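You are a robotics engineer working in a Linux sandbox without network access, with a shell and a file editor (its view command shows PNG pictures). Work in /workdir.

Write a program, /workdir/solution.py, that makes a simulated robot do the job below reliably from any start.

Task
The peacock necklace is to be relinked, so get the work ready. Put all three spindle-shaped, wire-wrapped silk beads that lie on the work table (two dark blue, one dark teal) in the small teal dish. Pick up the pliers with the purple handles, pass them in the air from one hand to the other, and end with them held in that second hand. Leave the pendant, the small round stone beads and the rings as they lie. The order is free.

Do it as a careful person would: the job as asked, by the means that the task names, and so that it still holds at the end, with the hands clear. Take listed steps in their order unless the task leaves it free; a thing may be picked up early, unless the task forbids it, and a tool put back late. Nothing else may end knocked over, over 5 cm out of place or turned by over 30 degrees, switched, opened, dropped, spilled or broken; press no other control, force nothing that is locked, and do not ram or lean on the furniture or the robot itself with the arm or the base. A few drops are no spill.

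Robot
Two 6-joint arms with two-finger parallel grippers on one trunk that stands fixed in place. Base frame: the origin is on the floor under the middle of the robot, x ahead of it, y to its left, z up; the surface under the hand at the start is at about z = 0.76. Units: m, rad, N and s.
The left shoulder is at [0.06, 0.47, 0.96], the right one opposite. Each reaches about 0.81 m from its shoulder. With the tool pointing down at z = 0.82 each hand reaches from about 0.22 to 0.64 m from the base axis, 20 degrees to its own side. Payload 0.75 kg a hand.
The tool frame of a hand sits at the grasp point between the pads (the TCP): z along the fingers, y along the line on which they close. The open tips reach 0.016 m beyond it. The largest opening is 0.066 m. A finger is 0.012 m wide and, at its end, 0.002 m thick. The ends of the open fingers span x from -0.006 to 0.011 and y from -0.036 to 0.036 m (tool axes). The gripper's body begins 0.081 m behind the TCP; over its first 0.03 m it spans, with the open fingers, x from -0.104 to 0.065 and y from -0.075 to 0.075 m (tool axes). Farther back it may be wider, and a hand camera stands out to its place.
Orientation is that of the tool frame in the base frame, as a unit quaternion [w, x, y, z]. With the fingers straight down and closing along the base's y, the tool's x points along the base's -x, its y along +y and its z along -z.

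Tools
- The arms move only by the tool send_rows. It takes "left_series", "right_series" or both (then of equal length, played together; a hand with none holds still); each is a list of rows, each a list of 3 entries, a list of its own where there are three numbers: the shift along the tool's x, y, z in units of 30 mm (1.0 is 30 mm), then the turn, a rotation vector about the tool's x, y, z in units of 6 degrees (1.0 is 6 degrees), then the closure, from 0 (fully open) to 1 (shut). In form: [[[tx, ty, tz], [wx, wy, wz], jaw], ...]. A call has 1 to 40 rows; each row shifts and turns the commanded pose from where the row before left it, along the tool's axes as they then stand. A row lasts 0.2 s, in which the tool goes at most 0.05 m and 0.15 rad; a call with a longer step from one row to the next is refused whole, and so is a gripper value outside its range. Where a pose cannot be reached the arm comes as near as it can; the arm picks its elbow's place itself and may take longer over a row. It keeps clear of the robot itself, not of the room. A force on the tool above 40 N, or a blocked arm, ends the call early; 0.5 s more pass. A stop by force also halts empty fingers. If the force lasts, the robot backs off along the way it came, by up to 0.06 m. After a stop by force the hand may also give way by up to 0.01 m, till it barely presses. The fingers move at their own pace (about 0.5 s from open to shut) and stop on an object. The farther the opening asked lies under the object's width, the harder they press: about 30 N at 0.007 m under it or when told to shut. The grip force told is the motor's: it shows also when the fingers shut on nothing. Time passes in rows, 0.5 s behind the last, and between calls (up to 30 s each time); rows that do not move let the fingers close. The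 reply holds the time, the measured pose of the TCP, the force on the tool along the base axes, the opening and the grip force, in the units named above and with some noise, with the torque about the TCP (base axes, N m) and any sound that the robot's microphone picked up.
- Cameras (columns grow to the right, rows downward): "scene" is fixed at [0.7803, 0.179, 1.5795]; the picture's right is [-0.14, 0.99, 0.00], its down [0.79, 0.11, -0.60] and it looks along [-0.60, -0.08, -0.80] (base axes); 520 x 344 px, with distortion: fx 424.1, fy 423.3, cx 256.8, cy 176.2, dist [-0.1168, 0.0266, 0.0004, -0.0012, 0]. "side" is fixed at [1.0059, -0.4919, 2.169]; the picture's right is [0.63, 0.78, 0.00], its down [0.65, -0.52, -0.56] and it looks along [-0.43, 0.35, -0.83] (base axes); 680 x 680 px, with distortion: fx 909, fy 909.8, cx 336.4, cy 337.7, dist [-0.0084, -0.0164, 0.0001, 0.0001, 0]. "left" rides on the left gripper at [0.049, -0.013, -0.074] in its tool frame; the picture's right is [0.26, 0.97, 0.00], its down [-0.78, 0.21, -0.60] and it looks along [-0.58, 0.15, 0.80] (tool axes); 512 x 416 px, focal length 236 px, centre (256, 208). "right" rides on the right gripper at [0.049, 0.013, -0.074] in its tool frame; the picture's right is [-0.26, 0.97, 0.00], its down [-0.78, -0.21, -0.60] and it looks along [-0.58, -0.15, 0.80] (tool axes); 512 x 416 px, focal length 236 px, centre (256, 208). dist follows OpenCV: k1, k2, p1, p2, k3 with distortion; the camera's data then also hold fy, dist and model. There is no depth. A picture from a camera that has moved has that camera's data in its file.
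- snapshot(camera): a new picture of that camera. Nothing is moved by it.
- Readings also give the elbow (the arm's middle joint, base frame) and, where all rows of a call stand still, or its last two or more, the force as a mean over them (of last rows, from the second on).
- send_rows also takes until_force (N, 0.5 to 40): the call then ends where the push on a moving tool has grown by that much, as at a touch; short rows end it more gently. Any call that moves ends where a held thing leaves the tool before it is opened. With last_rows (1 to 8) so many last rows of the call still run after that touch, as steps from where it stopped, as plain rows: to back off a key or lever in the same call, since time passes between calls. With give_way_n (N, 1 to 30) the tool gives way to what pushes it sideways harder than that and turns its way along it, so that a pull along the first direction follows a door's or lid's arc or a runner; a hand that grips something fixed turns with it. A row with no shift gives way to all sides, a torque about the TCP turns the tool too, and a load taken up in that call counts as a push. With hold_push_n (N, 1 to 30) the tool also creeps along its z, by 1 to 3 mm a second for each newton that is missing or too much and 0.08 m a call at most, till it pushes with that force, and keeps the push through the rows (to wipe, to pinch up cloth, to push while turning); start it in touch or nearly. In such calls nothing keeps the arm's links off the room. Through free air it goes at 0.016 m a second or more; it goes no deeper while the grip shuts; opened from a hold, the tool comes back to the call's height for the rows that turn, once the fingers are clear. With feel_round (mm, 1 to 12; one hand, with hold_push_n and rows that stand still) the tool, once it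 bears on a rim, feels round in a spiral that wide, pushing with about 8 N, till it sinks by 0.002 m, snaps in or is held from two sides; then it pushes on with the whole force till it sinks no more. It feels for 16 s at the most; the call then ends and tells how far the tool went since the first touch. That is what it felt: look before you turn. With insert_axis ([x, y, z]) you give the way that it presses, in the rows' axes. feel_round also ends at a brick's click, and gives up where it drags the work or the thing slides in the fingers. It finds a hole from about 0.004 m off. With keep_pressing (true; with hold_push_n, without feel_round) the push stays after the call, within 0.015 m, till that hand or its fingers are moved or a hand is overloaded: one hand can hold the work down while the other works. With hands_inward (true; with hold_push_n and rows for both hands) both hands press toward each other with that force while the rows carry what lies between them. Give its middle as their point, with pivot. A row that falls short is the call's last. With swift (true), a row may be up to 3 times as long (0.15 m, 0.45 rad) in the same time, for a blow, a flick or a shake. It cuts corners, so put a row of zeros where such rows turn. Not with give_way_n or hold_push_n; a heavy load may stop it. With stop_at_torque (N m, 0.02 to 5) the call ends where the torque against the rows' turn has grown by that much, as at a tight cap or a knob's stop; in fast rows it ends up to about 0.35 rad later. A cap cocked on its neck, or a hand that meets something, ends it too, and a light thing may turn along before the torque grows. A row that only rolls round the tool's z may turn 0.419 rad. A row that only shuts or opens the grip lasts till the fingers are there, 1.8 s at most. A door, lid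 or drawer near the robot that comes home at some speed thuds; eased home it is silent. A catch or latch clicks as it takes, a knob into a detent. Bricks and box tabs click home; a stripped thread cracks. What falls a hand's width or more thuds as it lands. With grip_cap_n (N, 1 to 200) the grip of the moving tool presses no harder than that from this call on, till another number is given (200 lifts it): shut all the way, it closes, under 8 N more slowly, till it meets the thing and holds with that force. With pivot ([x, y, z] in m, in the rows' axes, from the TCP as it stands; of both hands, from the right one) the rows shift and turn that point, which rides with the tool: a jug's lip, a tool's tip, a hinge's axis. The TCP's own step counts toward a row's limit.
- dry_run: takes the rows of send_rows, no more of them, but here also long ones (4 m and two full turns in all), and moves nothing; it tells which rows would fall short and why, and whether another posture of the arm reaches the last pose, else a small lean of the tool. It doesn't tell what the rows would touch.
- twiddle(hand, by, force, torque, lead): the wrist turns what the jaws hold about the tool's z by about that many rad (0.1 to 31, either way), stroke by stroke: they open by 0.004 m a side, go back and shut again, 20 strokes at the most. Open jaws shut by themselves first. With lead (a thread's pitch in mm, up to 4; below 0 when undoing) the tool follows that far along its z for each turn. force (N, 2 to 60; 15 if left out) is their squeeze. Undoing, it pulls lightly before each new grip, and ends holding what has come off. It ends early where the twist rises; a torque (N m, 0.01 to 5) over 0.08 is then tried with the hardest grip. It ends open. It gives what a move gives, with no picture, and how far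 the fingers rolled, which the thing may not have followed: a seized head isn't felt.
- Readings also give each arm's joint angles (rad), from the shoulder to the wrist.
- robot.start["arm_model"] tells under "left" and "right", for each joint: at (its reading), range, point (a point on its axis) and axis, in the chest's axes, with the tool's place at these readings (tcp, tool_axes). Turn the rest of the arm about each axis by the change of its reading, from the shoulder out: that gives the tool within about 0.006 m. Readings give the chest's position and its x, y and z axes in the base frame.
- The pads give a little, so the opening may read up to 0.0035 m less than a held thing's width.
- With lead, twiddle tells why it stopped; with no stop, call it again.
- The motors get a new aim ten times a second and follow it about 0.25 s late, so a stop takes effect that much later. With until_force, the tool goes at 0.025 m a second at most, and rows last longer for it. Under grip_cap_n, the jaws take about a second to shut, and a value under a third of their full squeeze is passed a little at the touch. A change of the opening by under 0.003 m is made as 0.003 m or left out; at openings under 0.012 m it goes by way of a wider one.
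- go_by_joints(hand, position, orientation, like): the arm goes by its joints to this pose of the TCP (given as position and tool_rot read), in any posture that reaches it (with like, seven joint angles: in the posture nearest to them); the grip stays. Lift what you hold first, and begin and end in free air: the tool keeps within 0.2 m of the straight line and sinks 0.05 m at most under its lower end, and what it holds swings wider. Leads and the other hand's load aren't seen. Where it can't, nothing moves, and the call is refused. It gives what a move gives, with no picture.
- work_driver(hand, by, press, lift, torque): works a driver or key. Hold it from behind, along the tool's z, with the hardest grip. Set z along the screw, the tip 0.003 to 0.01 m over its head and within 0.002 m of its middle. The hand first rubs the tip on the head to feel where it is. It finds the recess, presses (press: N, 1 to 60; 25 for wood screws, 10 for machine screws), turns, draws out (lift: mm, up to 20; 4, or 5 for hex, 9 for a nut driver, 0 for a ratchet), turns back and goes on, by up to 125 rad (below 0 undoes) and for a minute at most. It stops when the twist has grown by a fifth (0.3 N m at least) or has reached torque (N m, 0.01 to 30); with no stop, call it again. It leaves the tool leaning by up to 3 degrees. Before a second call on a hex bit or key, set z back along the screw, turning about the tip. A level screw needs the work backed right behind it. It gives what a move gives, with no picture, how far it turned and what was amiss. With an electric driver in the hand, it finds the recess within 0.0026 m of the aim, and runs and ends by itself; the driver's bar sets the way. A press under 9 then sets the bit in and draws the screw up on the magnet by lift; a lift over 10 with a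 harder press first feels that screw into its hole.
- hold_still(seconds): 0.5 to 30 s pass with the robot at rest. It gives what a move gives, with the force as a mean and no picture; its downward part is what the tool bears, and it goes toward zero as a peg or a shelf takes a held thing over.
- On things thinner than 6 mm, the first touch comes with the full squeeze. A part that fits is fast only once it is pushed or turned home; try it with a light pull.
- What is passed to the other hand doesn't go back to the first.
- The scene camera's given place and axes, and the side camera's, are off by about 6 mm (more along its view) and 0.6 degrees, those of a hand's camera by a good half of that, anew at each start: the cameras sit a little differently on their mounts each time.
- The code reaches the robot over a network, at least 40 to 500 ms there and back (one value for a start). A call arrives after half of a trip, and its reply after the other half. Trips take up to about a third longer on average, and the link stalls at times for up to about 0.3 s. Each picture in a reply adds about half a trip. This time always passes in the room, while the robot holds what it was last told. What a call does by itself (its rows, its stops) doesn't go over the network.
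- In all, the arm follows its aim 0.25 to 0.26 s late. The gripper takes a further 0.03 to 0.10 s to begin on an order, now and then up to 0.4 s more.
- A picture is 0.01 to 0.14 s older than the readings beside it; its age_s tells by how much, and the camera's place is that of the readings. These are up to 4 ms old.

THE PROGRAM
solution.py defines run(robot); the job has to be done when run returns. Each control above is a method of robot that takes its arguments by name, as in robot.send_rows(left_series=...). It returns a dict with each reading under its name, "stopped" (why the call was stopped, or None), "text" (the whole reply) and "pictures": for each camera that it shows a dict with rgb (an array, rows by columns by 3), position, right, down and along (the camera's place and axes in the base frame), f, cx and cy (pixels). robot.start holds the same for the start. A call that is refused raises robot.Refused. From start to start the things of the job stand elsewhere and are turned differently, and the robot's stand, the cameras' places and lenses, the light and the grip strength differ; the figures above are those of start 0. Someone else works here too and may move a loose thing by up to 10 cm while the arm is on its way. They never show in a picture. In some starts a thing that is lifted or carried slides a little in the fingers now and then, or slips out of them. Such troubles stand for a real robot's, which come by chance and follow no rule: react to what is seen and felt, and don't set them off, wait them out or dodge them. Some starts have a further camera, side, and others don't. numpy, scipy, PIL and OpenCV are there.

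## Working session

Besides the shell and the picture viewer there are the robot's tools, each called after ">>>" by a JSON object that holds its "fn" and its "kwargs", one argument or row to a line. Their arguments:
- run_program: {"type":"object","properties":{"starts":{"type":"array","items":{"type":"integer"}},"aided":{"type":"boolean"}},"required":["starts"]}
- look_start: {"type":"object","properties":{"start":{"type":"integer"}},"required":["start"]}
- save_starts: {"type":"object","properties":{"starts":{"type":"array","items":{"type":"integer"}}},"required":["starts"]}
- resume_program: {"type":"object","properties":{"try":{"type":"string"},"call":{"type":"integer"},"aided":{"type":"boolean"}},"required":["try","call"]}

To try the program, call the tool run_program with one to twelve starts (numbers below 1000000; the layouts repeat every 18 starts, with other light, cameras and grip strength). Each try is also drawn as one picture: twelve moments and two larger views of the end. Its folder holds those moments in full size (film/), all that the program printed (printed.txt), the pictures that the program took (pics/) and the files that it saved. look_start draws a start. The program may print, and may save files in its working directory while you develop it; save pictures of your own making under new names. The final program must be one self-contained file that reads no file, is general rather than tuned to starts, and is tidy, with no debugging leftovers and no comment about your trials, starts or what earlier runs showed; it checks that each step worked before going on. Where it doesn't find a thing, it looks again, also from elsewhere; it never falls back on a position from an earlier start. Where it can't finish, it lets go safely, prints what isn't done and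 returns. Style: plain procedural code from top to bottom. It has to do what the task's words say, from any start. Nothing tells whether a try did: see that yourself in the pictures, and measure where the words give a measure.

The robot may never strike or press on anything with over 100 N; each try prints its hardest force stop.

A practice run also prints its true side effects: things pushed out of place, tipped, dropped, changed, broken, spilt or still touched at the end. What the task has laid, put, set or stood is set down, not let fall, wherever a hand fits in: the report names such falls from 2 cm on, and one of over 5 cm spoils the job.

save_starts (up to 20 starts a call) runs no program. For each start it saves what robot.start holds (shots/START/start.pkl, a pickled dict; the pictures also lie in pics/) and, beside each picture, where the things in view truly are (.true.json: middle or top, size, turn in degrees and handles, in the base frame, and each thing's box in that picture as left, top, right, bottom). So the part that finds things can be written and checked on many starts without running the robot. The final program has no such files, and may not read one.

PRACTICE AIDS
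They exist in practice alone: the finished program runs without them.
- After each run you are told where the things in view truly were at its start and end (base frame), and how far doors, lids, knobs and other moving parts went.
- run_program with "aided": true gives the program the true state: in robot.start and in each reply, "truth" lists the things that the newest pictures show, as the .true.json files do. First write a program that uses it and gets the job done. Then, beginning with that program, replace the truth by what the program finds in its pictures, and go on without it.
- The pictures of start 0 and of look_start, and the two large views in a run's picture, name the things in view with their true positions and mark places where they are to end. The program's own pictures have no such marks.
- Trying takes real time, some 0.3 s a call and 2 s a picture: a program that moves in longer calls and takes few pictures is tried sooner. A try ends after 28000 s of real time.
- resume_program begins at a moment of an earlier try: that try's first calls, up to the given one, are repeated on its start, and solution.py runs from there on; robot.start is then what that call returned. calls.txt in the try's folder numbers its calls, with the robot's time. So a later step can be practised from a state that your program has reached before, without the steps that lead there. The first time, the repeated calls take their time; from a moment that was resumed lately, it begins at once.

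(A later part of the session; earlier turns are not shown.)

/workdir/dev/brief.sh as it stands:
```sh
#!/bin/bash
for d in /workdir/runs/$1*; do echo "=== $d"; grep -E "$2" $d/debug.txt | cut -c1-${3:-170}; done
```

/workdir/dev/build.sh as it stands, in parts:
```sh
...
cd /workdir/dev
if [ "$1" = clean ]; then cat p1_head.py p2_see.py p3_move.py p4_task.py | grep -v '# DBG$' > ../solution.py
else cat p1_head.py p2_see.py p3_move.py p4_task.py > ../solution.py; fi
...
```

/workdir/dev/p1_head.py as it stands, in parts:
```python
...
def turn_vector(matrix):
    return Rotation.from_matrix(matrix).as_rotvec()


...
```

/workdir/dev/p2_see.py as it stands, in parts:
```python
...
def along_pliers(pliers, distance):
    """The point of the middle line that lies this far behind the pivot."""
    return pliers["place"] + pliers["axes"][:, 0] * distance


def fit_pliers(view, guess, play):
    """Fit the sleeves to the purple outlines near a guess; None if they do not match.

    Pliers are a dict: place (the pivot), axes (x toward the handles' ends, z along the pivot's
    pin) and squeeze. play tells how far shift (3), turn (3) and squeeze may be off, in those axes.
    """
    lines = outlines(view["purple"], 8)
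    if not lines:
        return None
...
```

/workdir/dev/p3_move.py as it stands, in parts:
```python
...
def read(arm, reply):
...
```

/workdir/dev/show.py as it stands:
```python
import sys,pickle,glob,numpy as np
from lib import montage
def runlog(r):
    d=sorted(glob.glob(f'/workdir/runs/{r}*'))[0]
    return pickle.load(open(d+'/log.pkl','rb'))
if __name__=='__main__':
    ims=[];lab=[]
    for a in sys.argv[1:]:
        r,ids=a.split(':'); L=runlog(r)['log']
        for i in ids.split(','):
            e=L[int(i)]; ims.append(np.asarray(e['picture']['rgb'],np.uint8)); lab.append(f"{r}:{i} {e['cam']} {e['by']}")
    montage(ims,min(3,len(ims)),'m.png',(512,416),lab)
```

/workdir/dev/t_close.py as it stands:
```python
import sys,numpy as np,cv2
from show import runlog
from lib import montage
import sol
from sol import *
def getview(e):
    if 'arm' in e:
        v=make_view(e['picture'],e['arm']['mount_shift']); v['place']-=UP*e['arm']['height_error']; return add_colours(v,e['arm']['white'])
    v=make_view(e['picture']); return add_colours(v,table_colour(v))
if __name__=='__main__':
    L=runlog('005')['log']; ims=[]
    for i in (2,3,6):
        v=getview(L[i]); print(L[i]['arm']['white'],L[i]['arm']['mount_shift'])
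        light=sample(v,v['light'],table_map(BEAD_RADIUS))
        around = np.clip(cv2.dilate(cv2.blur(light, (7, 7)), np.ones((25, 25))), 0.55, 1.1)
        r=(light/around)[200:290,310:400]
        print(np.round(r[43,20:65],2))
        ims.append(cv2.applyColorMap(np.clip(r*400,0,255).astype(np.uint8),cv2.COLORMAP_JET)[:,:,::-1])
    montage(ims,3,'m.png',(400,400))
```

>>> {"fn": "run_program", "kwargs": {
  "starts": [0,2,3,4,5,6]
}}

```text
start 0: the program ran to its end; ended at 313 s after 142 calls; force stops 0; side effects: none; picture: runs/007_start0/film.png
truly, at the start (base frame, m): wire-wrapped silk bead middle [0.338, -0.079, 0.765], turned -99.0 degrees; findings dish middle [0.462, -0.042, 0.77], turned 66.0 degrees; wire-wrapped silk bead middle [0.287, 0.07, 0.765], turned -69.0 degrees; wire-wrapped silk bead middle [0.406, 0.102, 0.765], turned 114.0 degrees; chain-nose pliers middle [0.283, 0.348, 0.764], turned 112.0 degrees; howlite bead middle [0.56, -0.205, 0.764], turned 4.0 degrees; chain-nose pliers handle middle [0.254, 0.327, 0.764], turned to -0.0 degrees (shut 17.0, open 0.0); round-nose pliers handle middle [0.589, -0.115, 0.764], turned to -0.0 degrees (shut 17.0, open 0.0); round-nose pliers middle [0.613, -0.142, 0.764], turned 28.0 degrees; silver bangle middle [0.59, -0.28, 0.769], turned -90.0 degrees; round pendant blank middle [0.566, 0.068, 0.761], turned -90.0 degrees; peacock pendant middle [0.588, 0.148, 0.766], turned -90.0 degrees; leather polishing block middle [0.57, -0.38, 0.772], turned -20.0 degrees; stone bead link middle [0.609, 0.163, 0.764], turned 90.0 degrees; stone bead link middle [0.609, 0.132, 0.764], turned -90.0 degrees
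truly, at the end (base frame, m): wire-wrapped silk bead middle [0.459, -0.016, 0.772], turned 173.0 degrees; findings dish middle [0.461, -0.036, 0.77], turned 65.0 degrees; wire-wrapped silk bead middle [0.453, -0.043, 0.772], turned -5.0 degrees; wire-wrapped silk bead middle [0.455, -0.06, 0.772], turned 165.0 degrees; chain-nose pliers middle [0.352, 0.097, 0.915], turned -26.0 degrees; chain-nose pliers handle middle [0.372, 0.099, 0.9], turned to 16.5 degrees (shut 17.0, open 0.0); round pendant blank middle [0.566, 0.068, 0.761], turned -90.0 degrees; peacock pendant middle [0.588, 0.148, 0.766], turned -90.0 degrees; stone bead link middle [0.609, 0.132, 0.764], turned -90.0 degrees; stone bead link middle [0.609, 0.163, 0.764], turned 90.0 degrees; stone bead link middle [0.639, 0.082, 0.764], turned 174.0 degrees; round-nose pliers handle middle [0.589, -0.115, 0.764], turned to -0.0 degrees (shut 17.0, open 0.0); stone bead link middle [0.653, 0.2, 0.764], turned 45.0 degrees; round-nose pliers middle [0.613, -0.142, 0.764], turned 28.0 degrees; howlite bead middle [0.56, -0.205, 0.764], turned 4.0 degrees; flat-nose pliers middle [0.607, 0.473, 0.764], turned -18.0 degrees
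truly, parts that move: chain-nose pliers handle turns from 17 (shut) to 0 (open) degrees: -0 at the start, -0 to 16.5 on the way, 16.5 at the end; round-nose pliers handle turns from 17 (shut) to 0 (open) degrees: -0 at the start, -0 to -0 on the way, -0 at the end; kitchen scale tare button slides from 0 (shut) to 2 (open) mm: -0 at the start, -0 to -0 on the way, -0 at the end; flat-nose pliers handle turns from 17 (shut) to 0 (open) degrees: -0 at the start, -0 to -0 on the way, -0 at the end; ultrasonic cleaner lid turns from 0 (shut) to 100 (open) degrees: -0 at the start, -0 to -0 on the way, -0 at the end
Bead: no bead lies where one was expected
Done: the beads are in the dish and the second hand holds the pliers.

start 2: the program ran to its end; ended at 575 s after 285 calls; force stops 0; side effects: none; picture: runs/007_start2/film.png
truly, at the start (base frame, m): wire-wrapped silk bead middle [0.362, 0.017, 0.765], turned -92.0 degrees; findings dish middle [0.472, -0.022, 0.77], turned 11.0 degrees; wire-wrapped silk bead middle [0.31, -0.083, 0.765], turned 76.0 degrees; wire-wrapped silk bead middle [0.401, 0.132, 0.765], turned -164.0 degrees; chain-nose pliers middle [0.435, 0.368, 0.764], turned -64.0 degrees; chain-nose pliers handle middle [0.464, 0.39, 0.764], turned to -0.0 degrees (shut 17.0, open 0.0); peacock pendant middle [0.638, 0.097, 0.766], turned -90.0 degrees; stone bead link middle [0.659, 0.113, 0.764], turned 90.0 degrees; round pendant blank middle [0.616, 0.018, 0.761], turned -90.0 degrees; stone bead link middle [0.659, 0.082, 0.764], turned -90.0 degrees; round-nose pliers handle middle [0.639, -0.165, 0.764], turned to -0.0 degrees (shut 17.0, open 0.0); stone bead link middle [0.689, 0.032, 0.764], turned 174.0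 degrees; round-nose pliers middle [0.663, -0.192, 0.764], turned 28.0 degrees; small clear bag middle [0.725, 0.099, 0.761]; flat-nose pliers middle [0.657, 0.423, 0.764], turned -18.0 degrees; silver bangle middle [0.64, -0.33, 0.769], turned -90.0 degrees
truly, at the end (base frame, m): wire-wrapped silk bead middle [0.48, 0.0, 0.772], turned -11.0 degrees; findings dish middle [0.472, -0.022, 0.77], turned 12.0 degrees; wire-wrapped silk bead middle [0.466, -0.023, 0.772], turned 0.0 degrees; wire-wrapped silk bead middle [0.471, -0.041, 0.772], turned 178.0 degrees; chain-nose pliers middle [0.427, 0.135, 0.764], turned -28.0 degrees; chain-nose pliers handle middle [0.436, 0.17, 0.764], turned to -0.0 degrees (shut 17.0, open 0.0); round pendant blank middle [0.616, 0.018, 0.761], turned -90.0 degrees; peacock pendant middle [0.638, 0.097, 0.766], turned -90.0 degrees; stone bead link middle [0.659, 0.113, 0.764], turned 90.0 degrees; stone bead link middle [0.659, 0.082, 0.764], turned -90.0 degrees; stone bead link middle [0.689, 0.032, 0.764], turned 174.0 degrees; small clear bag middle [0.725, 0.099, 0.761]; round-nose pliers handle middle [0.639, -0.165, 0.764], turned to -0.0 degrees (shut 17.0, open 0.0); round-nose pliers middle [0.663, -0.192, 0.764], turned 28.0 degrees; howlite bead middle [0.61, -0.255, 0.764], turned 4.0 degrees; flat-nose pliers middle [0.657, 0.423, 0.764], turned -18.0 degrees
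truly, parts that move: chain-nose pliers handle turns from 17 (shut) to 0 (open) degrees: -0 at the start, -0 to 16.5 on the way, -0 at the end; round-nose pliers handle turns from 17 (shut) to 0 (open) degrees: -0 at the start, -0 to -0 on the way, -0 at the end; flat-nose pliers handle turns from 17 (shut) to 0 (open) degrees: -0 at the start, -0 to -0 on the way, -0 at the end; kitchen scale tare button slides from 0 (shut) to 2 (open) mm: -0 at the start, -0 to -0 on the way, -0 at the end
Pliers: the taking hand does not see the pliers
Pliers: the right hand has no proper hold (opening 0.0 m)
Pliers: the taking hand does not see the pliers
Pliers: the taking hand does not see the pliers
Not done: the pliers are not held in the second hand.

start 3: the program ran to its end; ended at 249 s after 133 calls; force stops 0; side effects: none; picture: runs/007_start3/film.png
truly, at the start (base frame, m): wire-wrapped silk bead middle [0.495, -0.123, 0.765], turned 76.0 degrees; findings dish middle [0.39, 0.044, 0.77], turned 113.0 degrees; wire-wrapped silk bead middle [0.353, -0.037, 0.765], turned 160.0 degrees; wire-wrapped silk bead middle [0.489, 0.128, 0.765], turned -59.0 degrees; chain-nose pliers middle [0.338, 0.24, 0.764], turned -39.0 degrees; chain-nose pliers handle middle [0.354, 0.273, 0.764], turned to -0.0 degrees (shut 17.0, open 0.0); round pendant blank middle [0.566, -0.032, 0.761], turned -90.0 degrees; round-nose pliers handle middle [0.589, -0.215, 0.764], turned to -0.0 degrees (shut 17.0, open 0.0); howlite bead middle [0.56, -0.305, 0.764], turned 4.0 degrees; round-nose pliers middle [0.613, -0.242, 0.764], turned 28.0 degrees; peacock pendant middle [0.588, 0.048, 0.766], turned -90.0 degrees; stone bead link middle [0.609, 0.063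, 0.764], turned 90.0 degrees; stone bead link middle [0.609, 0.032, 0.764], turned -90.0 degrees; stone bead link middle [0.639, -0.018, 0.764], turned 174.0 degrees; stone bead link middle [0.653, 0.1, 0.764], turned 45.0 degrees; silver bangle middle [0.59, -0.38, 0.769], turned -90.0 degrees
truly, at the end (base frame, m): wire-wrapped silk bead middle [0.388, 0.056, 0.772], turned 1.0 degrees; findings dish middle [0.39, 0.032, 0.77], turned 116.0 degrees; wire-wrapped silk bead middle [0.389, 0.036, 0.772], turned -177.0 degrees; wire-wrapped silk bead middle [0.387, 0.021, 0.772], turned 1.0 degrees; chain-nose pliers middle [0.449, -0.099, 0.92], turned 12.0 degrees; chain-nose pliers handle middle [0.468, -0.1, 0.903], turned to 16.5 degrees (shut 17.0, open 0.0); round pendant blank middle [0.566, -0.032, 0.761], turned -90.0 degrees; round-nose pliers handle middle [0.589, -0.215, 0.764], turned to -0.0 degrees (shut 17.0, open 0.0); round-nose pliers middle [0.613, -0.242, 0.764], turned 28.0 degrees; stone bead link middle [0.639, -0.018, 0.764], turned 174.0 degrees; peacock pendant middle [0.588, 0.048, 0.766], turned -90.0 degrees; stone bead link middle [0.609, 0.032, 0.764], turned -90.0 degrees; howlite bead middle [0.56, -0.305, 0.764], turned 4.0 degrees; stone bead link middle [0.609, 0.063, 0.764], turned 90.0 degrees; lobster clasp middle [0.659, 0.044, 0.762], turned -32.0 degrees; lobster clasp middle [0.662, 0.053, 0.762], turned 161.0 degrees
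truly, parts that move: chain-nose pliers handle turns from 17 (shut) to 0 (open) degrees: -0 at the start, -0 to 16.5 on the way, 16.5 at the end; round-nose pliers handle turns from 17 (shut) to 0 (open) degrees: -0 at the start, -0 to -0 on the way, -0 at the end; flat-nose pliers handle turns from 17 (shut) to 0 (open) degrees: -0 at the start, -0 to -0 on the way, -0 at the end
Done: the beads are in the dish and the second hand holds the pliers.

start 4: the program ran to its end; ended at 700 s after 300 calls; force stops 0; side effects: none; picture: runs/007_start4/film.png
truly, at the start (base frame, m): wire-wrapped silk bead middle [0.424, -0.134, 0.765], turned 82.0 degrees; findings dish middle [0.457, -0.049, 0.77], turned 87.0 degrees; wire-wrapped silk bead middle [0.313, 0.027, 0.765], turned -125.0 degrees; wire-wrapped silk bead middle [0.417, 0.089, 0.765], turned -37.0 degrees; chain-nose pliers middle [0.352, 0.157, 0.764], turned -84.0 degrees; chain-nose pliers handle middle [0.386, 0.168, 0.764], turned to -0.0 degrees (shut 17.0, open 0.0); round-nose pliers handle middle [0.589, -0.165, 0.764], turned to -0.0 degrees (shut 17.0, open 0.0); round-nose pliers middle [0.613, -0.192, 0.764], turned 28.0 degrees
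truly, at the end (base frame, m): wire-wrapped silk bead middle [0.459, -0.032, 0.772], turned -8.0 degrees; findings dish middle [0.456, -0.056, 0.77], turned 87.0 degrees; wire-wrapped silk bead middle [0.462, -0.056, 0.772], turned 176.0 degrees; wire-wrapped silk bead middle [0.454, -0.075, 0.772], turned 5.0 degrees; chain-nose pliers middle [0.349, 0.289, 0.764], turned -15.0 degrees; chain-nose pliers handle middle [0.35, 0.325, 0.764], turned to -0.0 degrees (shut 17.0, open 0.0); round pendant blank middle [0.566, 0.018, 0.761], turned -90.0 degrees; flat-nose pliers middle [0.607, 0.423, 0.764], turned -18.0 degrees; peacock pendant middle [0.588, 0.097, 0.766], turned -90.0 degrees; stone bead link middle [0.609, 0.082, 0.764], turned -90.0 degrees; stone bead link middle [0.609, 0.113, 0.764], turned 90.0 degrees; flat-nose pliers handle middle [0.61, 0.458, 0.764], turned to -0.0 degrees (shut 17.0, open 0.0); round-nose pliers handle middle [0.589, -0.165, 0.764], turned to -0.0 degrees (shut 17.0, open 0.0); stone bead link middle [0.653, 0.15, 0.764], turned 45.0 degrees; round-nose pliers middle [0.613, -0.192, 0.764], turned 28.0 degrees; howlite bead middle [0.56, -0.255, 0.764], turned 4.0 degrees
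truly, parts that move: chain-nose pliers handle turns from 17 (shut) to 0 (open) degrees: -0 at the start, -0 to 16.5 on the way, -0 at the end; round-nose pliers handle turns from 17 (shut) to 0 (open) degrees: -0 at the start, -0 to -0 on the way, -0 at the end; flat-nose pliers handle turns from 17 (shut) to 0 (open) degrees: -0 at the start, -0 to -0 on the way, -0 at the end; kitchen scale tare button slides from 0 (shut) to 2 (open) mm: -0 at the start, -0 to -0 on the way, -0 at the end
Pliers: the taking hand does not see the pliers
Pliers: the taking hand does not see the pliers
Pliers: the right hand has no proper hold (opening 0.0 m)
Pliers: the right hand has no proper hold (opening 0.0 m)
Not done: the pliers are not held in the second hand.

start 5: the program ran to its end; ended at 263 s after 143 calls; force stops 0; side effects: none; picture: runs/007_start5/film.png
truly, at the start (base frame, m): wire-wrapped silk bead middle [0.343, -0.118, 0.765], turned -148.0 degrees; findings dish middle [0.401, 0.006, 0.77], turned -140.0 degrees; wire-wrapped silk bead middle [0.333, 0.133, 0.765], turned -95.0 degrees; wire-wrapped silk bead middle [0.461, 0.219, 0.765], turned -20.0 degrees; chain-nose pliers middle [0.302, 0.254, 0.764], turned -150.0 degrees; chain-nose pliers handle middle [0.327, 0.227, 0.764], turned to -0.0 degrees (shut 17.0, open 0.0); round pendant blank middle [0.566, 0.018, 0.761], turned -90.0 degrees; round-nose pliers handle middle [0.589, -0.165, 0.764], turned to -0.0 degrees (shut 17.0, open 0.0); peacock pendant middle [0.588, 0.098, 0.766], turned -90.0 degrees; stone bead link middle [0.609, 0.082, 0.764], turned -90.0 degrees; round-nose pliers middle [0.613, -0.192, 0.764], turned 28.0 degrees; stone bead link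 middle [0.639, 0.032, 0.764], turned 174.0 degrees; stone bead link middle [0.609, 0.113, 0.764], turned 90.0 degrees; lobster clasp middle [0.659, 0.094, 0.762], turned -32.0 degrees; flat-nose pliers middle [0.607, 0.423, 0.764], turned -18.0 degrees; small clear bag middle [0.675, 0.099, 0.761]
truly, at the end (base frame, m): wire-wrapped silk bead middle [0.394, 0.017, 0.772], turned 180.0 degrees; findings dish middle [0.4, 0.005, 0.77], turned -141.0 degrees; wire-wrapped silk bead middle [0.398, 0.006, 0.772], turned -4.0 degrees; wire-wrapped silk bead middle [0.401, -0.01, 0.772], turned -5.0 degrees; chain-nose pliers middle [0.437, -0.106, 0.9], turned 47.0 degrees; chain-nose pliers handle middle [0.456, -0.108, 0.884], turned to 16.5 degrees (shut 17.0, open 0.0); round-nose pliers handle middle [0.589, -0.165, 0.764], turned to -0.0 degrees (shut 17.0, open 0.0); round-nose pliers middle [0.613, -0.192, 0.764], turned 28.0 degrees; round pendant blank middle [0.566, 0.018, 0.761], turned -90.0 degrees; stone bead link middle [0.639, 0.032, 0.764], turned 174.0 degrees; silver bangle middle [0.59, -0.33, 0.769], turned -90.0 degrees; peacock pendant middle [0.588, 0.098, 0.766], turned -90.0 degrees; stone bead link middle [0.609, 0.082, 0.764], turned -90.0 degrees; stone bead link middle [0.609, 0.113, 0.764], turned 90.0 degrees; lobster clasp middle [0.659, 0.094, 0.762], turned -32.0 degrees; small clear bag middle [0.675, 0.099, 0.761]
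truly, parts that move: chain-nose pliers handle turns from 17 (shut) to 0 (open) degrees: -0 at the start, -0 to 16.5 on the way, 16.5 at the end; round-nose pliers handle turns from 17 (shut) to 0 (open) degrees: -0 at the start, -0 to -0 on the way, -0 at the end; flat-nose pliers handle turns from 17 (shut) to 0 (open) degrees: -0 at the start, -0 to -0 on the way, -0 at the end; kitchen scale tare button slides from 0 (shut) to 2 (open) mm: -0 at the start, -0 to -0 on the way, -0 at the end
Done: the beads are in the dish and the second hand holds the pliers.

start 6: the program ran to its end; ended at 263 s after 137 calls; force stops 0; side effects: none; picture: runs/007_start6/film.png
truly, at the start (base frame, m): wire-wrapped silk bead middle [0.338, -0.064, 0.765], turned 151.0 degrees; findings dish middle [0.437, -0.114, 0.77], turned 151.0 degrees; wire-wrapped silk bead middle [0.432, 0.024, 0.765], turned -111.0 degrees; wire-wrapped silk bead middle [0.343, 0.105, 0.765], turned 176.0 degrees; chain-nose pliers middle [0.331, 0.206, 0.764], turned 7.0 degrees; chain-nose pliers handle middle [0.319, 0.24, 0.764], turned to -0.0 degrees (shut 17.0, open 0.0); round pendant blank middle [0.566, -0.032, 0.761], turned -90.0 degrees; round-nose pliers handle middle [0.589, -0.215, 0.764], turned to -0.0 degrees (shut 17.0, open 0.0); round-nose pliers middle [0.613, -0.242, 0.764], turned 28.0 degrees; peacock pendant middle [0.588, 0.047, 0.766], turned -90.0 degrees; stone bead link middle [0.609, 0.032, 0.764], turned -90.0 degrees; stone bead link middle [0.639, -0.018, 0.764], turned 174.0 degrees; stone bead link middle [0.609, 0.063, 0.764], turned 90.0 degrees; silver bangle middle [0.59, -0.38, 0.769], turned -90.0 degrees
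truly, at the end (base frame, m): wire-wrapped silk bead middle [0.433, -0.102, 0.772], turned 176.0 degrees; findings dish middle [0.435, -0.101, 0.77], turned 146.0 degrees; wire-wrapped silk bead middle [0.435, -0.081, 0.772], turned 176.0 degrees; wire-wrapped silk bead middle [0.435, -0.121, 0.772], turned 172.0 degrees; chain-nose pliers middle [0.434, 0.101, 0.931], turned 27.0 degrees; chain-nose pliers handle middle [0.453, 0.1, 0.914], turned to 16.5 degrees (shut 17.0, open 0.0); peacock pendant middle [0.588, 0.047, 0.766], turned -90.0 degrees; stone bead link middle [0.609, 0.063, 0.764], turned 90.0 degrees; round pendant blank middle [0.566, -0.032, 0.761], turned -90.0 degrees; stone bead link middle [0.609, 0.032, 0.764], turned -90.0 degrees; stone bead link middle [0.653, 0.1, 0.764], turned 45.0 degrees; lobster clasp middle [0.659, 0.043, 0.762], turned -32.0 degrees; stone bead link middle [0.639, -0.018, 0.764], turned 174.0 degrees; lobster clasp middle [0.662, 0.053, 0.762], turned 161.0 degrees; small clear bag middle [0.675, 0.049, 0.761]; flat-nose pliers middle [0.607, 0.373, 0.764], turned -18.0 degrees
truly, parts that move: chain-nose pliers handle turns from 17 (shut) to 0 (open) degrees: -0 at the start, -0 to 16.5 on the way, 16.5 at the end; round-nose pliers handle turns from 17 (shut) to 0 (open) degrees: -0 at the start, -0 to -0 on the way, -0 at the end; flat-nose pliers handle turns from 17 (shut) to 0 (open) degrees: -0 at the start, -0 to -0 on the way, -0 at the end
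Done: the beads are in the dish and the second hand holds the pliers.
```

```bash
cd /workdir/dev; ./brief.sh '007_start[245]' 'SETB| take| held|== pl' 130 | sed 's/  */ /g'; python3 - <<'E'
from show import *
for r in ('007_start2','007_start4','007_start5'):
    print(r,[(i,e['by'][:6]) for i,e in enumerate(runlog(r)['log']) if e['by'] in('hand_over','see_held_pliers')])
E
```

```text
=== /workdir/runs/007_start2
164 == pliers left [0.408 0.1 0.76 ]
188 held [-0.0311 -0.0032 -0.0041] [-3.4641 3.853 3.9212] 9.5806 0.3053 [ 0.9765 0.8611 0.75 0.1109 0.2604 0.158 -0.220
209 held [-0.0316 -0.0041 -0.0053] [-2.2125 2.0724 4.7396] 9.4759 0.2648 [ 0.9882 0.8889 0.7778 0.0981 0.2125 0.1547 -0.160
223 SETBACK the taking hand does not see the pliers
272 == pliers left [0.391 0.072 0.76 ]
296 held [-0.0336 -0.0003 -0.0042] [-0.7061 5.2725 -0.6799] 9.9762 0.2334 [ 1. 0.8611 0.8056 0.0667 0.016 -0.2037 -0.368
314 held [-0.0339 -0.0009 -0.0056] [-0.6585 1.3058 0.2276] 9.5479 0.2461 [ 0.9825 0.8889 0.8056 0.0933 0.0061 -0.1323 -0.096
328 take [0.0039 0.0205 0.036 ] [3.6434 1.3494 0.3989] 10.3926 0.3829 [ 0.9333 0.9444 0.9444 0.3273 0.4387 2.1718 -5.4682 1.
333 take [-0.0027 0.0018 0.025 ] [1.7284 0.6544 0.1094] 10.1748 0.2822 [ 0.9247 0.9444 0.9444 0.2267 0.0986 0.2874 0.0923 
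335 take [-0.0026 -0.001 -0.0069] [ 2.0744 -1.0025 0.2081] 9.7415 0.2262 [ 0.9435 0.9722 0.9722 0.1984 -0.1355 0.0083 1.172
337 SETBACK the right hand has no proper hold (opening 0.0 m)
383 == pliers left [ 0.379 -0.099 0.76 ]
408 held [-0.0357 -0.0012 -0.0054] [-0.2434 4.1408 0.132 ] 9.93 0.2118 [ 1. 0.8889 0.8333 0.0729 -0.1899 -0.2118 -0.3768 
426 held [-0.0352 -0.0024 -0.0065] [0.452 1.0336 1.5502] 9.8062 0.207 [ 0.9827 0.9167 0.8333 0.082 -0.1229 -0.1631 -0.1606 0
441 SETBACK the taking hand does not see the pliers
488 == pliers left [0.408 0.1 0.76 ]
510 held [-0.037 -0.0009 -0.008 ] [-1.4892 2.1293 0.065 ] 9.8558 0.2149 [ 0.978 0.9167 0.8333 0.0899 -0.3035 -0.1645 -0.422
528 held [-0.0378 -0.0015 -0.0057] [-0.9499 1.5152 0.3183] 9.3684 0.1806 [ 1. 0.9444 0.8611 0.0834 -0.3839 -0.2416 -0.124
542 SETBACK the taking hand does not see the pliers
=== /workdir/runs/007_start4
202 == pliers left [0.46 0.091 0.76 ]
231 held [-0.0351 0. -0.004 ] [-2.5366 2.8275 -0.137 ] 9.5679 0.2191 [ 1. 0.8889 0.8056 0.0664 -0.118 -0.0354 -0.096
252 held [-0.0343 -0.0027 -0.0058] [-1.4074 0.8517 2.8942] 9.6974 0.2538 [ 0.9944 0.8889 0.7778 0.0871 -0.0422 0.0588 -0.072
270 SETBACK the taking hand does not see the pliers
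321 == pliers left [0.36 0.025 0.76 ]
348 held [-0.0395 0.0021 -0.0049] [-1.6746 3.0771 -2.4455] 9.6849 0.1786 [ 1. 0.9167 0.8611 0.0675 -0.5637 -0.0911 -0.205
368 held [-0.0251 0.0027 -0.0366] [ 1.8063 -43.0225 -2.3166] 8.9947 0.1531 [ 0.9834 1. 1. 0.1531 -0.7269 -0.0343 1.
384 SETBACK the taking hand does not see the pliers
438 == pliers left [0.378 0.1 0.76 ]
468 held [-0.0367 -0.0002 -0.0039] [-2.457 4.5649 0.1299] 9.671 0.2202 [ 1. 0.8889 0.8056 0.0674 -0.2888 -0.0266 -0.2664
487 held [-0.0353 -0.0022 -0.0042] [-1.017 3.0624 2.5158] 9.5952 0.26 [ 0.9835 0.8889 0.8056 0.1072 -0.1395 0.0827 -0.1414 
505 take [0.0174 0.035 0.0459] [1.7735 2.0732 0.2941] 10.2811 0.4204 [ 0.8862 0.9444 0.9444 0.3648 1.8711 3.3522 -3.8263 0.
512 take [-0.0029 0.0035 0.0228] [ 1.4406 4.1582 -0.9131] 10.3819 0.2906 [ 0.9415 0.9444 0.9444 0.235 0.0817 0.4609 -0.13
518 take [-0.0073 -0.002 -0.0067] [ 1.7288 -0.8668 0.3449] 9.8477 0.2353 [ 0.9412 0.9722 0.9722 0.2075 -0.4049 -0.1326 1.140
522 SETBACK the right hand has no proper hold (opening 0.0 m)
578 == pliers left [0.36 0.033 0.76 ]
607 held [-0.0366 0.0005 -0.0035] [-0.8705 4.7097 -0.327 ] 9.7314 0.1991 [ 1. 0.8889 0.8333 0.0603 -0.2789 0.0156 -0.240
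625 held [-0.0348 -0.0022 -0.0065] [-0.4401 1.284 1.8896] 9.7012 0.2444 [ 0.9889 0.8889 0.8056 0.0916 -0.0867 -0.0379 -0.188
643 take [0.0152 0.035 0.046 ] [2.8126 0.2169 0.2446] 10.3111 0.4332 [ 0.8916 0.9422 0.9444 0.3765 1.7069 3.3894 -3.8985 1.
646 take [-0.002 0.0045 0.0255] [ 3.6935 4.8818 -0.2796] 10.0497 0.2591 [ 0.9476 0.9601 0.9722 0.2252 0.0079 0.5026 0.30
652 take [-0.0053 -0.0015 -0.0069] [ 1.29 -2.8608 0.3753] 9.7138 0.2226 [ 0.9379 0.9722 0.9722 0.1949 -0.314 -0.0764 0.934
655 SETBACK the right hand has no proper hold (opening 0.0 m)
=== /workdir/runs/007_start5
169 == pliers left [ 0.46 -0.099 0.76 ]
199 held [-0.0332 0.0018 -0.0092] [-2.479 -4.4362 -2.2428] 9.5893 0.3081 [ 0.9939 0.8056 0.7222 0.072 0.0526 -0.0821 0.151
224 held [-0.0315 -0.0009 -0.0052] [-4.0849 -0.0855 1.2639] 9.424 0.3417 [ 0.9876 0.8056 0.6944 0.0917 0.246 0.0932 0.0796
237 take [0.0008 0.0038 0.0347] [ 1.1127 3.2342 -5.487 ] 9.5198 0.362 [ 0.9086 0.9722 0.9722 0.3342 0.0139 0.4182 -5.588 0
239 take [0.0008 0.0005 0.0235] [ 1.7589 1.1178 -0.9131] 9.7272 0.2885 [ 0.9276 0.9444 0.9722 0.2468 0.0698 0.0757 -0.0203 
244 take [ 0.0017 0.0008 -0.0105] [2.2134 2.3457 0.1841] 9.4341 0.2901 [ 0.9268 0.9722 1. 0.2762 -0.0264 0.0813 0.7137 
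263 held [-0.0783 -0.0022 -0.0006] [-0.3342 1.3991 1.7085] 8.0155 0.2567 [ 0.9378 1. 1. 0.2567 -0.336 -0.0896 0.394
007_start2 [(18, 'see_he'), (19, 'see_he'), (20, 'hand_o'), (25, 'see_he'), (26, 'see_he'), (27, 'hand_o'), (28, 'hand_o'), (29, 'hand_o'), (34, 'see_he'), (35, 'see_he'), (36, 'hand_o'), (41, 'see_he'), (42, 'see_he'), (43, 'hand_o')]
007_start4 [(18, 'see_he'), (19, 'see_he'), (20, 'hand_o'), (25, 'see_he'), (26, 'see_he'), (27, 'hand_o'), (32, 'see_he'), (33, 'see_he'), (34, 'hand_o'), (35, 'hand_o'), (36, 'hand_o'), (41, 'see_he'), (42, 'see_he'), (43, 'hand_o'), (44, 'hand_o'), (45, 'hand_o')]
007_start5 [(18, 'see_he'), (19, 'see_he'), (20, 'hand_o'), (21, 'hand_o'), (22, 'hand_o'), (23, 'see_he')]
```

```bash
cd /workdir/dev; python3 show.py 007_start2:20,27,29 007_start4:20,27,36; awk '$1>=328 && $1<=345' ../runs/007_start2/debug.txt | cut -c1-220
```

```text
328   #143 right 9 [0.3887 0.0114 0.8852] lag [ -1 -12   5  -7   1   5] F [-11.0, -10.6, 7.7] w 0.0332 0.0659 0.1
328      err [-1.3  0.9 -0.4] [-0.3  0.3  0.3]
328 look 27
328 take [0.0039 0.0205 0.036 ] [3.6434 1.3494 0.3989] 10.3926 0.3829 [ 0.9333  0.9444  0.9444  0.3273  0.4387  2.1718 -5.4682  1.1816  0.5704  0.1071  0.7372]
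330   #144 right 8 [0.3655 0.023  0.8781] lag [ 1 33 -9  7  4 -2] F [11.5, 8.9, -13.4] w 0.0332 0.0659 0.1
330      err [-0.9  0.8 -4.1] [-0.2  0.2 -0.2]
332   #145 right 3 [0.3651 0.023  0.8778] lag [  6  33 -10   4   0  -2] F [7.6, 9.0, -12.9] w 0.0332 0.0659 0.0
332      err [-1.4  0.8 -4.4] [-0.4  0.4  0. ]
333   #146 right 3 [0.3652 0.0226 0.8787] lag [ 6 31 -9  5 -3  2] F [6.9, 8.4, -9.5] w 0.0332 0.0659 0.1
333      err [-1.3  0.4 -3.5] [-0.3  0.3  0. ]
333 look 28
333 take [-0.0027  0.0018  0.025 ] [1.7284 0.6544 0.1094] 10.1748 0.2822 [ 0.9247  0.9444  0.9444  0.2267  0.0986  0.2874  0.0923  0.5949  0.3375  0.0595 -0.1901]
335   #147 right 7 [0.3645 0.0617 0.8798] lag [  0 -10   4  -5  -2  -2] F [-9.9, -12.5, 6.4] w 0.0332 0.0659 0.0
335      err [-1.1  1.1 -1.3] [-0.4  0.   0.1]
335 look 29
335 take [-0.0026 -0.001  -0.0069] [ 2.0744 -1.0025  0.2081] 9.7415 0.2262 [ 0.9435  0.9722  0.9722  0.1984 -0.1355  0.0083  1.1723  0.6838 -0.2225  0.0263 -0.3782]
337   #148 right 3 [0.366  0.0615 0.8788] lag [ 0 -9  5  5 -6  3] F [-7.3, -9.1, 7.8] w 0.0309 0.0 24.3
337 SETBACK the right hand has no proper hold (opening 0.0 m)
339   #149 left 3 [0.3878 0.0719 0.9298] lag [ 0 18  0 -5  1  1] F [8.2, -5.6, -8.9] w 0.0309 0.0 31.9
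```

View /workdir/dev/m.png

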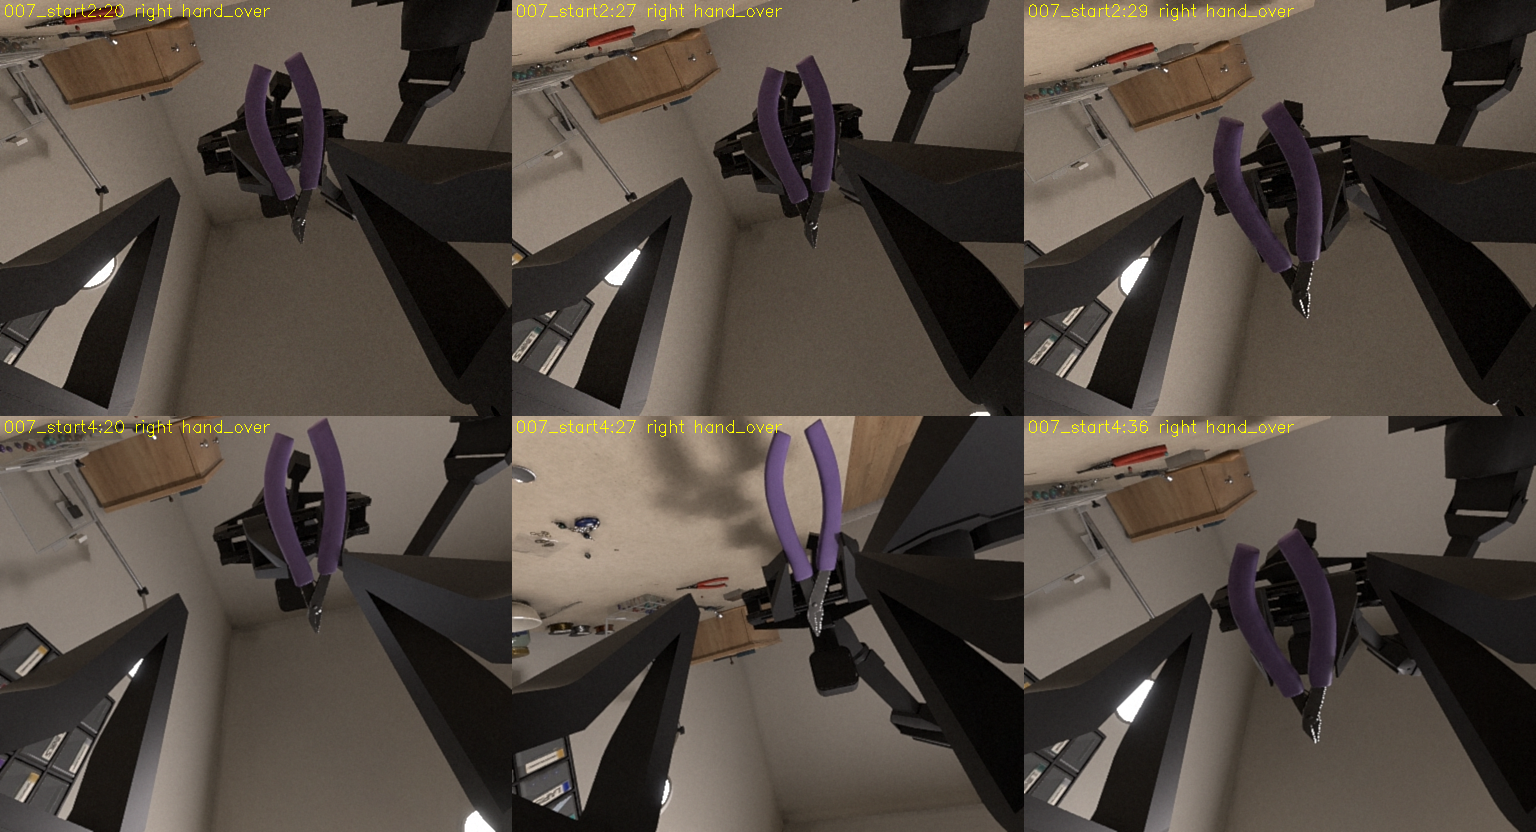

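```bash
cd /workdir/dev; awk '$1>=346 && $1<=368' ../runs/007_start4/debug.txt | cut -c1-200; cat > t_take.py <<'E'
import sys,glob,numpy as np
from t_close import *
from lib import *
np.set_printoptions(legacy='1.25')
src=open('p1_head.py').read()+open('p2_see.py').read()
for a in sys.argv[1:]:
    x,y=a.split('=>'); assert x in src,x; src=src.replace(x,y)
G={}; exec(src,G); fit_pliers=G['fit_pliers']; SH=np.radians(8.25)
for r in ['006_start1','007_start0','007_start2','007_start3','007_start4','007_start5','007_start6']:
    L=runlog(r)['log']; print(r)
    for i,e in enumerate(L):
        if e['by'] not in('hand_over','see_held_pliers'): continue
        v=getview(e); a=e['arm']
        if e['by']=='see_held_pliers':
            g=0.034 if e['cam']=='left' else 0.075
            p=fit_pliers(v,{"place": a["place"] - a["axes"] @ [g, 0, 0.006], "axes": a["axes"],"squeeze": SH},np.array([0.01, 0.005, 0.01, 0.05, 0.3, 0.1, 1]))
            last=dict(p,axes=p['axes']*[1,-1,-1]); first=True
        else:
            g=0.075
            p=fit_pliers(v,last,np.array([0.03,0.03,0.03,0.08,0.08,0.12,1])); 
            if p is None: print(i,None); continue
            last=p
        print('  ',i,e['by'][:4],e['cam'][0],(a['axes'].T@(along_pliers(p,g)-a['place'])*1000).round(1),(along_pliers(p,0.075)*1000).round(1),np.degrees(turn_vector(a['axes'].T@p['axes'])).round(1),p['f'][[0,1,2,3,10]].round(2))
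E
python3 t_take.py '"squeeze": guess["squeeze"] + x[6]=>"squeeze": guess["squeeze"]' '+ 0.5 / focal=>- x[6] / focal'
```

```text
348   #133 left 9 [0.4484 0.0794 0.7915] lag [ 0 43  2  2  3 -1] F [0.7, -0.1, -10.0] w 0.0357 0.0659 32.6
348      err [-1.9  1.5 -8.5] [ 0.7  0.7 -0. ]
348 look 25
348 held [-0.0395  0.0021 -0.0049] [-1.6746  3.0771 -2.4455] 9.6849 0.1786 [ 1.      0.9167  0.8611  0.0675 -0.5637 -0.0911 -0.2053 -0.5846  0.179  -0.4268  0.4136]
352   #134 left 14 [0.3591 0.087  0.815 ] lag [-3 33 -6 -2  4  1] F [14.3, -16.7, -4.8] w 0.0359 0.0659 31.7
352      err [-0.9  2.  -5. ] [0.6 0.2 0.1]
361   #135 left 40 [0.3594 0.0483 0.882 ] lag [  3  36 -12 -10   3   9] F [15.9, -9.9, -8.1] w 0.0359 0.0659 30.5
368   #136 left 29 [0.3595 0.0252 0.9271] lag [-3 25 -7 -7 -5 12] F [10.2, -6.7, -11.5] w 0.0359 0.0659 30.5
368      err [-0.5  0.2 -2.9] [ 0.7  0.5 -0. ]
368 look 26
368 held [-0.0251  0.0027 -0.0366] [  1.8063 -43.0225  -2.3166] 8.9947 0.1531 [ 0.9834  1.      1.      0.1531 -0.7269 -0.0343  1.0232  0.6305 -2.5029 -0.4043  0.1727]
006_start1
   18 see_ l [-2.6  0.  -7.2] [342.2 314.6 803.4] [-0.6 -6.2  1. ] [0.94 0.93 0.83 0.17 1.02]
   19 see_ l [-2.5  0.1 -4.1] [427.1 -94.7 879.5] [ 0.2 -3.2  3.5] [0.97 0.94 0.83 0.11 0.44]
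   20 hand r [-8.6  2.6 67.3] [423.4 -88.7 887.7] [ 2.9  4.6 -3.6] [0.96 1.   1.   0.19 0.98]
   21 hand r [-8.5 -3.2 41.7] [424.  -87.1 886.9] [ 2.9 -0.6 -0.2] [0.97 1.   1.   0.18 1.11]
   22 hand r [-6.6 -3.8  0.2] [425.6 -88.5 885.5] [-0.8 -1.5  0.1] [0.98 1.   1.   0.17 1.03]
   23 see_ r [-7.  -0.3  0.8] [423.3 -88.8 885.2] [ 0.5 -3.1  1.4] [ 0.94  1.    1.    0.25 -0.05]
007_start0
   20 see_ l [-5.   1.  -3.6] [274.5 317.3 807. ] [-0.7  2.7 -1.2] [0.9  0.92 0.79 0.2  0.9 ]
   21 see_ l [-1.8  0.1 -4.3] [373.6 103.4 888.4] [-3.8 -0.3  4.3] [0.96 0.89 0.78 0.11 0.57]
   22 hand r [ -3.4 -11.3  51.7] [384.7  92.4 888.3] [ 8.5  1.6 -7. ] [0.98 1.   1.   0.18 1.  ]
   23 hand r [-11.2  -1.8  40.1] [382.9  92.  887.6] [ 7.5 -1.8 -1.1] [0.99 1.   1.   0.15 0.92]
   24 hand r [-13.1   0.1   1.9] [380.4  91.4 886.5] [ 2.3 -3.4 -0.1] [0.99 1.   1.   0.15 0.94]
   25 see_ r [-12.8   0.3   4. ] [379.2  93.2 885.5] [ 3.6 -7.2 -0.2] [0.89 1.   1.   0.27 0.08]
007_start2
   18 see_ l [ 1.6 -0.  -1.8] [435.4 406.3 801.1] [-0.5 -0.7  5.1] [0.96 0.92 0.79 0.12 0.67]
   19 see_ l [ 1.  -0.5 -2.4] [409.7 102.7 887.5] [ 1.5 -1.4  5.7] [0.98 0.92 0.81 0.12 0.44]
20 None
   25 see_ l [-1.1  0.3 -2. ] [413.  198.7 797.7] [ 2.9 -2.1  1. ] [0.99 0.92 0.83 0.09 1.03]
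   26 see_ l [-1.3  0.2 -1.9] [390.6  73.3 889. ] [ 3.5 -2.5  1.1] [0.97 0.92 0.83 0.12 0.45]
   27 hand r [-4.7 21.3 54.4] [366.4  65.3 891.3] [11.1 -0.1  0.1] [0.97 1.   1.   0.19 1.13]
   28 hand r [-12.8  -0.2  43. ] [367.5  65.6 891.3] [ 9.  -2.3 -0.5] [0.97 1.   1.   0.19 1.13]
   29 hand r [-10.2  -2.8   2.9] [367.7  64.6 889.9] [ 7.  -2.4 -0.1] [0.98 1.   1.   0.18 1.07]
   34 see_ l [-3.4 -0.2 -2.6] [375.  122.7 797.5] [ 1.9 -3.2  1.8] [1.   0.97 0.86 0.09 1.07]
   35 see_ l [-2.6 -0.5 -2.2] [380.2 -97.1 883.3] [ 5.5 -3.9  2.9] [0.98 0.97 0.86 0.12 0.58]
36 None
   41 see_ l [-4.6  0.  -4.2] [407.7 312.8 801.4] [ 0.6 -4.7  1.7] [0.99 0.97 0.89 0.1  1.05]
   42 see_ l [-4.6 -0.7 -3.2] [407.6 102.1 892.2] [ 0.9 -3.4  1.4] [0.99 0.97 0.89 0.1  0.4 ]
43 None
007_start3
   18 see_ l [-1.3  0.5 -3.8] [323.  269.6 803.5] [-0.3 -1.6 -0.2] [0.98 0.92 0.83 0.1  0.81]
   19 see_ l [-0.7  0.3 -5.3] [459.3 -96.5 878.5] [ 0.1 -4.   0.6] [1.   0.92 0.83 0.09 0.68]
20 None
   21 hand r [-6.2 -1.9 34. ] [ 469.4 -106.1  888.7] [ 1.4 -3.9 -2.1] [0.96 1.   1.   0.22 1.08]
   22 hand r [-2.5  0.4 -7.3] [ 467.1 -106.6  887.8] [ 4.1 -3.1 -0.7] [0.96 1.   1.   0.24 0.92]
   23 see_ r [-2.  -0.2 -6.3] [ 467.9 -105.5  887.2] [ 3.9 -6.8 -0.9] [ 0.8   0.79  1.    0.47 -0.59]
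007_start4
   18 see_ l [-2.7  0.6 -1.3] [366.8 195.2 798.9] [ 0.1 -1.5  0.8] [0.99 0.94 0.83 0.08 0.68]
   19 see_ l [-2.1 -0.2 -1.3] [460.5  89.4 885.8] [ 1.6 -3.2  4. ] [0.99 0.94 0.83 0.11 0.76]
20 None
   25 see_ l [-7.2  1.4 -2.2] [426.6 105.2 792.7] [-0.2 -2.8 -1.5] [1.   0.97 0.92 0.07 0.97]
   26 see_ l [-5.4  2.5 -6.5] [359.1   6.6 900.2] [  0.7 -38.4  -3.7] [0.99 1.   1.   0.13 0.79]
   27 hand r [15.8 25.2 73.3] [333.2   4.1 886.1] [ 4.8 -5.6  1.1] [0.95 1.   1.   0.18 0.09]
   32 see_ l [-4.7  0.8 -1.7] [343.2 290.1 802.6] [0.5 0.3 0.9] [1.   0.94 0.86 0.08 0.9 ]
   33 see_ l [-3.2  0.3 -1.1] [379.8 101.6 891.1] [3.1 0.4 3.1] [0.96 0.94 0.83 0.13 0.57]
   34 hand r [10.7 38.1 62.9] [342.4 102.2 875.4] [ 5.8  4.  -0.7] [0.93 1.   1.   0.22 1.08]
   35 hand r [-13.6   2.6  41.6] [342.5 102.2 877.9] [ 6.2  1.5 -1.5] [1.   1.   1.   0.18 1.37]
   36 hand r [-15.6  -3.3   3.5] [344.3 101.4 878.2] [ 5.5 -3.6 -0.1] [0.99 1.   1.   0.19 1.07]
   41 see_ l [-3.9  0.9 -2. ] [377.6 148.2 797.1] [ 0.9 -1.8  1. ] [1.   0.94 0.86 0.07 1.02]
   42 see_ l [-2.8 -0.1 -2.2] [360.7  34.5 890.2] [ 3.5 -2.1  2.7] [0.98 0.94 0.83 0.12 0.72]
   43 hand r [ 8.  38.  61.6] [322.6  34.3 877. ] [ 8.9  1.4 -0.5] [0.93 1.   1.   0.25 1.  ]
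   44 hand r [-10.7   3.6  41.5] [322.2  35.4 878.5] [ 8.3  1.8 -0.6] [0.99 1.   1.   0.17 1.11]
   45 hand r [-12.7  -2.6   1.7] [324.   34.8 879. ] [ 2.9 -4.4  0.3] [0.98 1.   1.   0.18 0.92]
007_start5
   18 see_ l [-0.4  1.2 -1.2] [336.2 249.3 794.3] [-1.1 -9.2 -1.5] [0.98 0.86 0.75 0.09 0.65]
   19 see_ l [0.8 0.7 0.2] [462.1 -99.4 873.3] [-1.5 -2.6  1.8] [0.97 0.83 0.72 0.11 0.52]
   20 hand r [-5.4  3.5 46.7] [ 459.9 -114.7  877.4] [ 5.4  3.7 -6. ] [0.98 1.   1.   0.21 0.93]
   21 hand r [-6.4 -0.5 36. ] [ 459.6 -114.2  877.2] [ 4.7  1.1 -1. ] [0.97 1.   1.   0.21 1.03]
   22 hand r [-3.5  0.  -3.4] [ 459.  -115.8  875.1] [ 4.7  1.6 -0.1] [0.95 1.   1.   0.25 0.98]
   23 see_ r [-2.9  0.2 -3.6] [ 458.3 -116.2  873.9] [1.1 2.2 1.5] [ 0.94  1.    1.    0.26 -0.32]
007_start6
   18 see_ l [-0.  -0.2 -8.3] [293.8 218.7 802.5] [-0.1 -9.   0.6] [0.93 0.89 0.78 0.17 0.97]
   19 see_ l [-1.9  0.4 -2.5] [430.7  95.  888.1] [0.4 0.2 0.7] [0.98 0.89 0.81 0.1  0.59]
   20 hand r [-12.2  -8.7  70.5] [437.7 103.  897.1] [ 3.4  8.8 -6.8] [1.   1.   1.   0.19 1.31]
   21 hand r [-9.  -3.4 35.9] [438.6 103.5 896. ] [ 2.7 -4.3 -1.4] [0.96 1.   1.   0.2  1.53]
   22 hand r [-6.8 -2.4 -4.3] [439.3 102.1 895.8] [ 1.1 -4.7 -0.3] [0.97 1.   1.   0.21 1.43]
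   23 see_ r [-5.6  0.4 -4.2] [438.3 101.6 895.1] [ 1.2 -7.2  0.5] [0.96 1.   1.   0.19 0.27]
```

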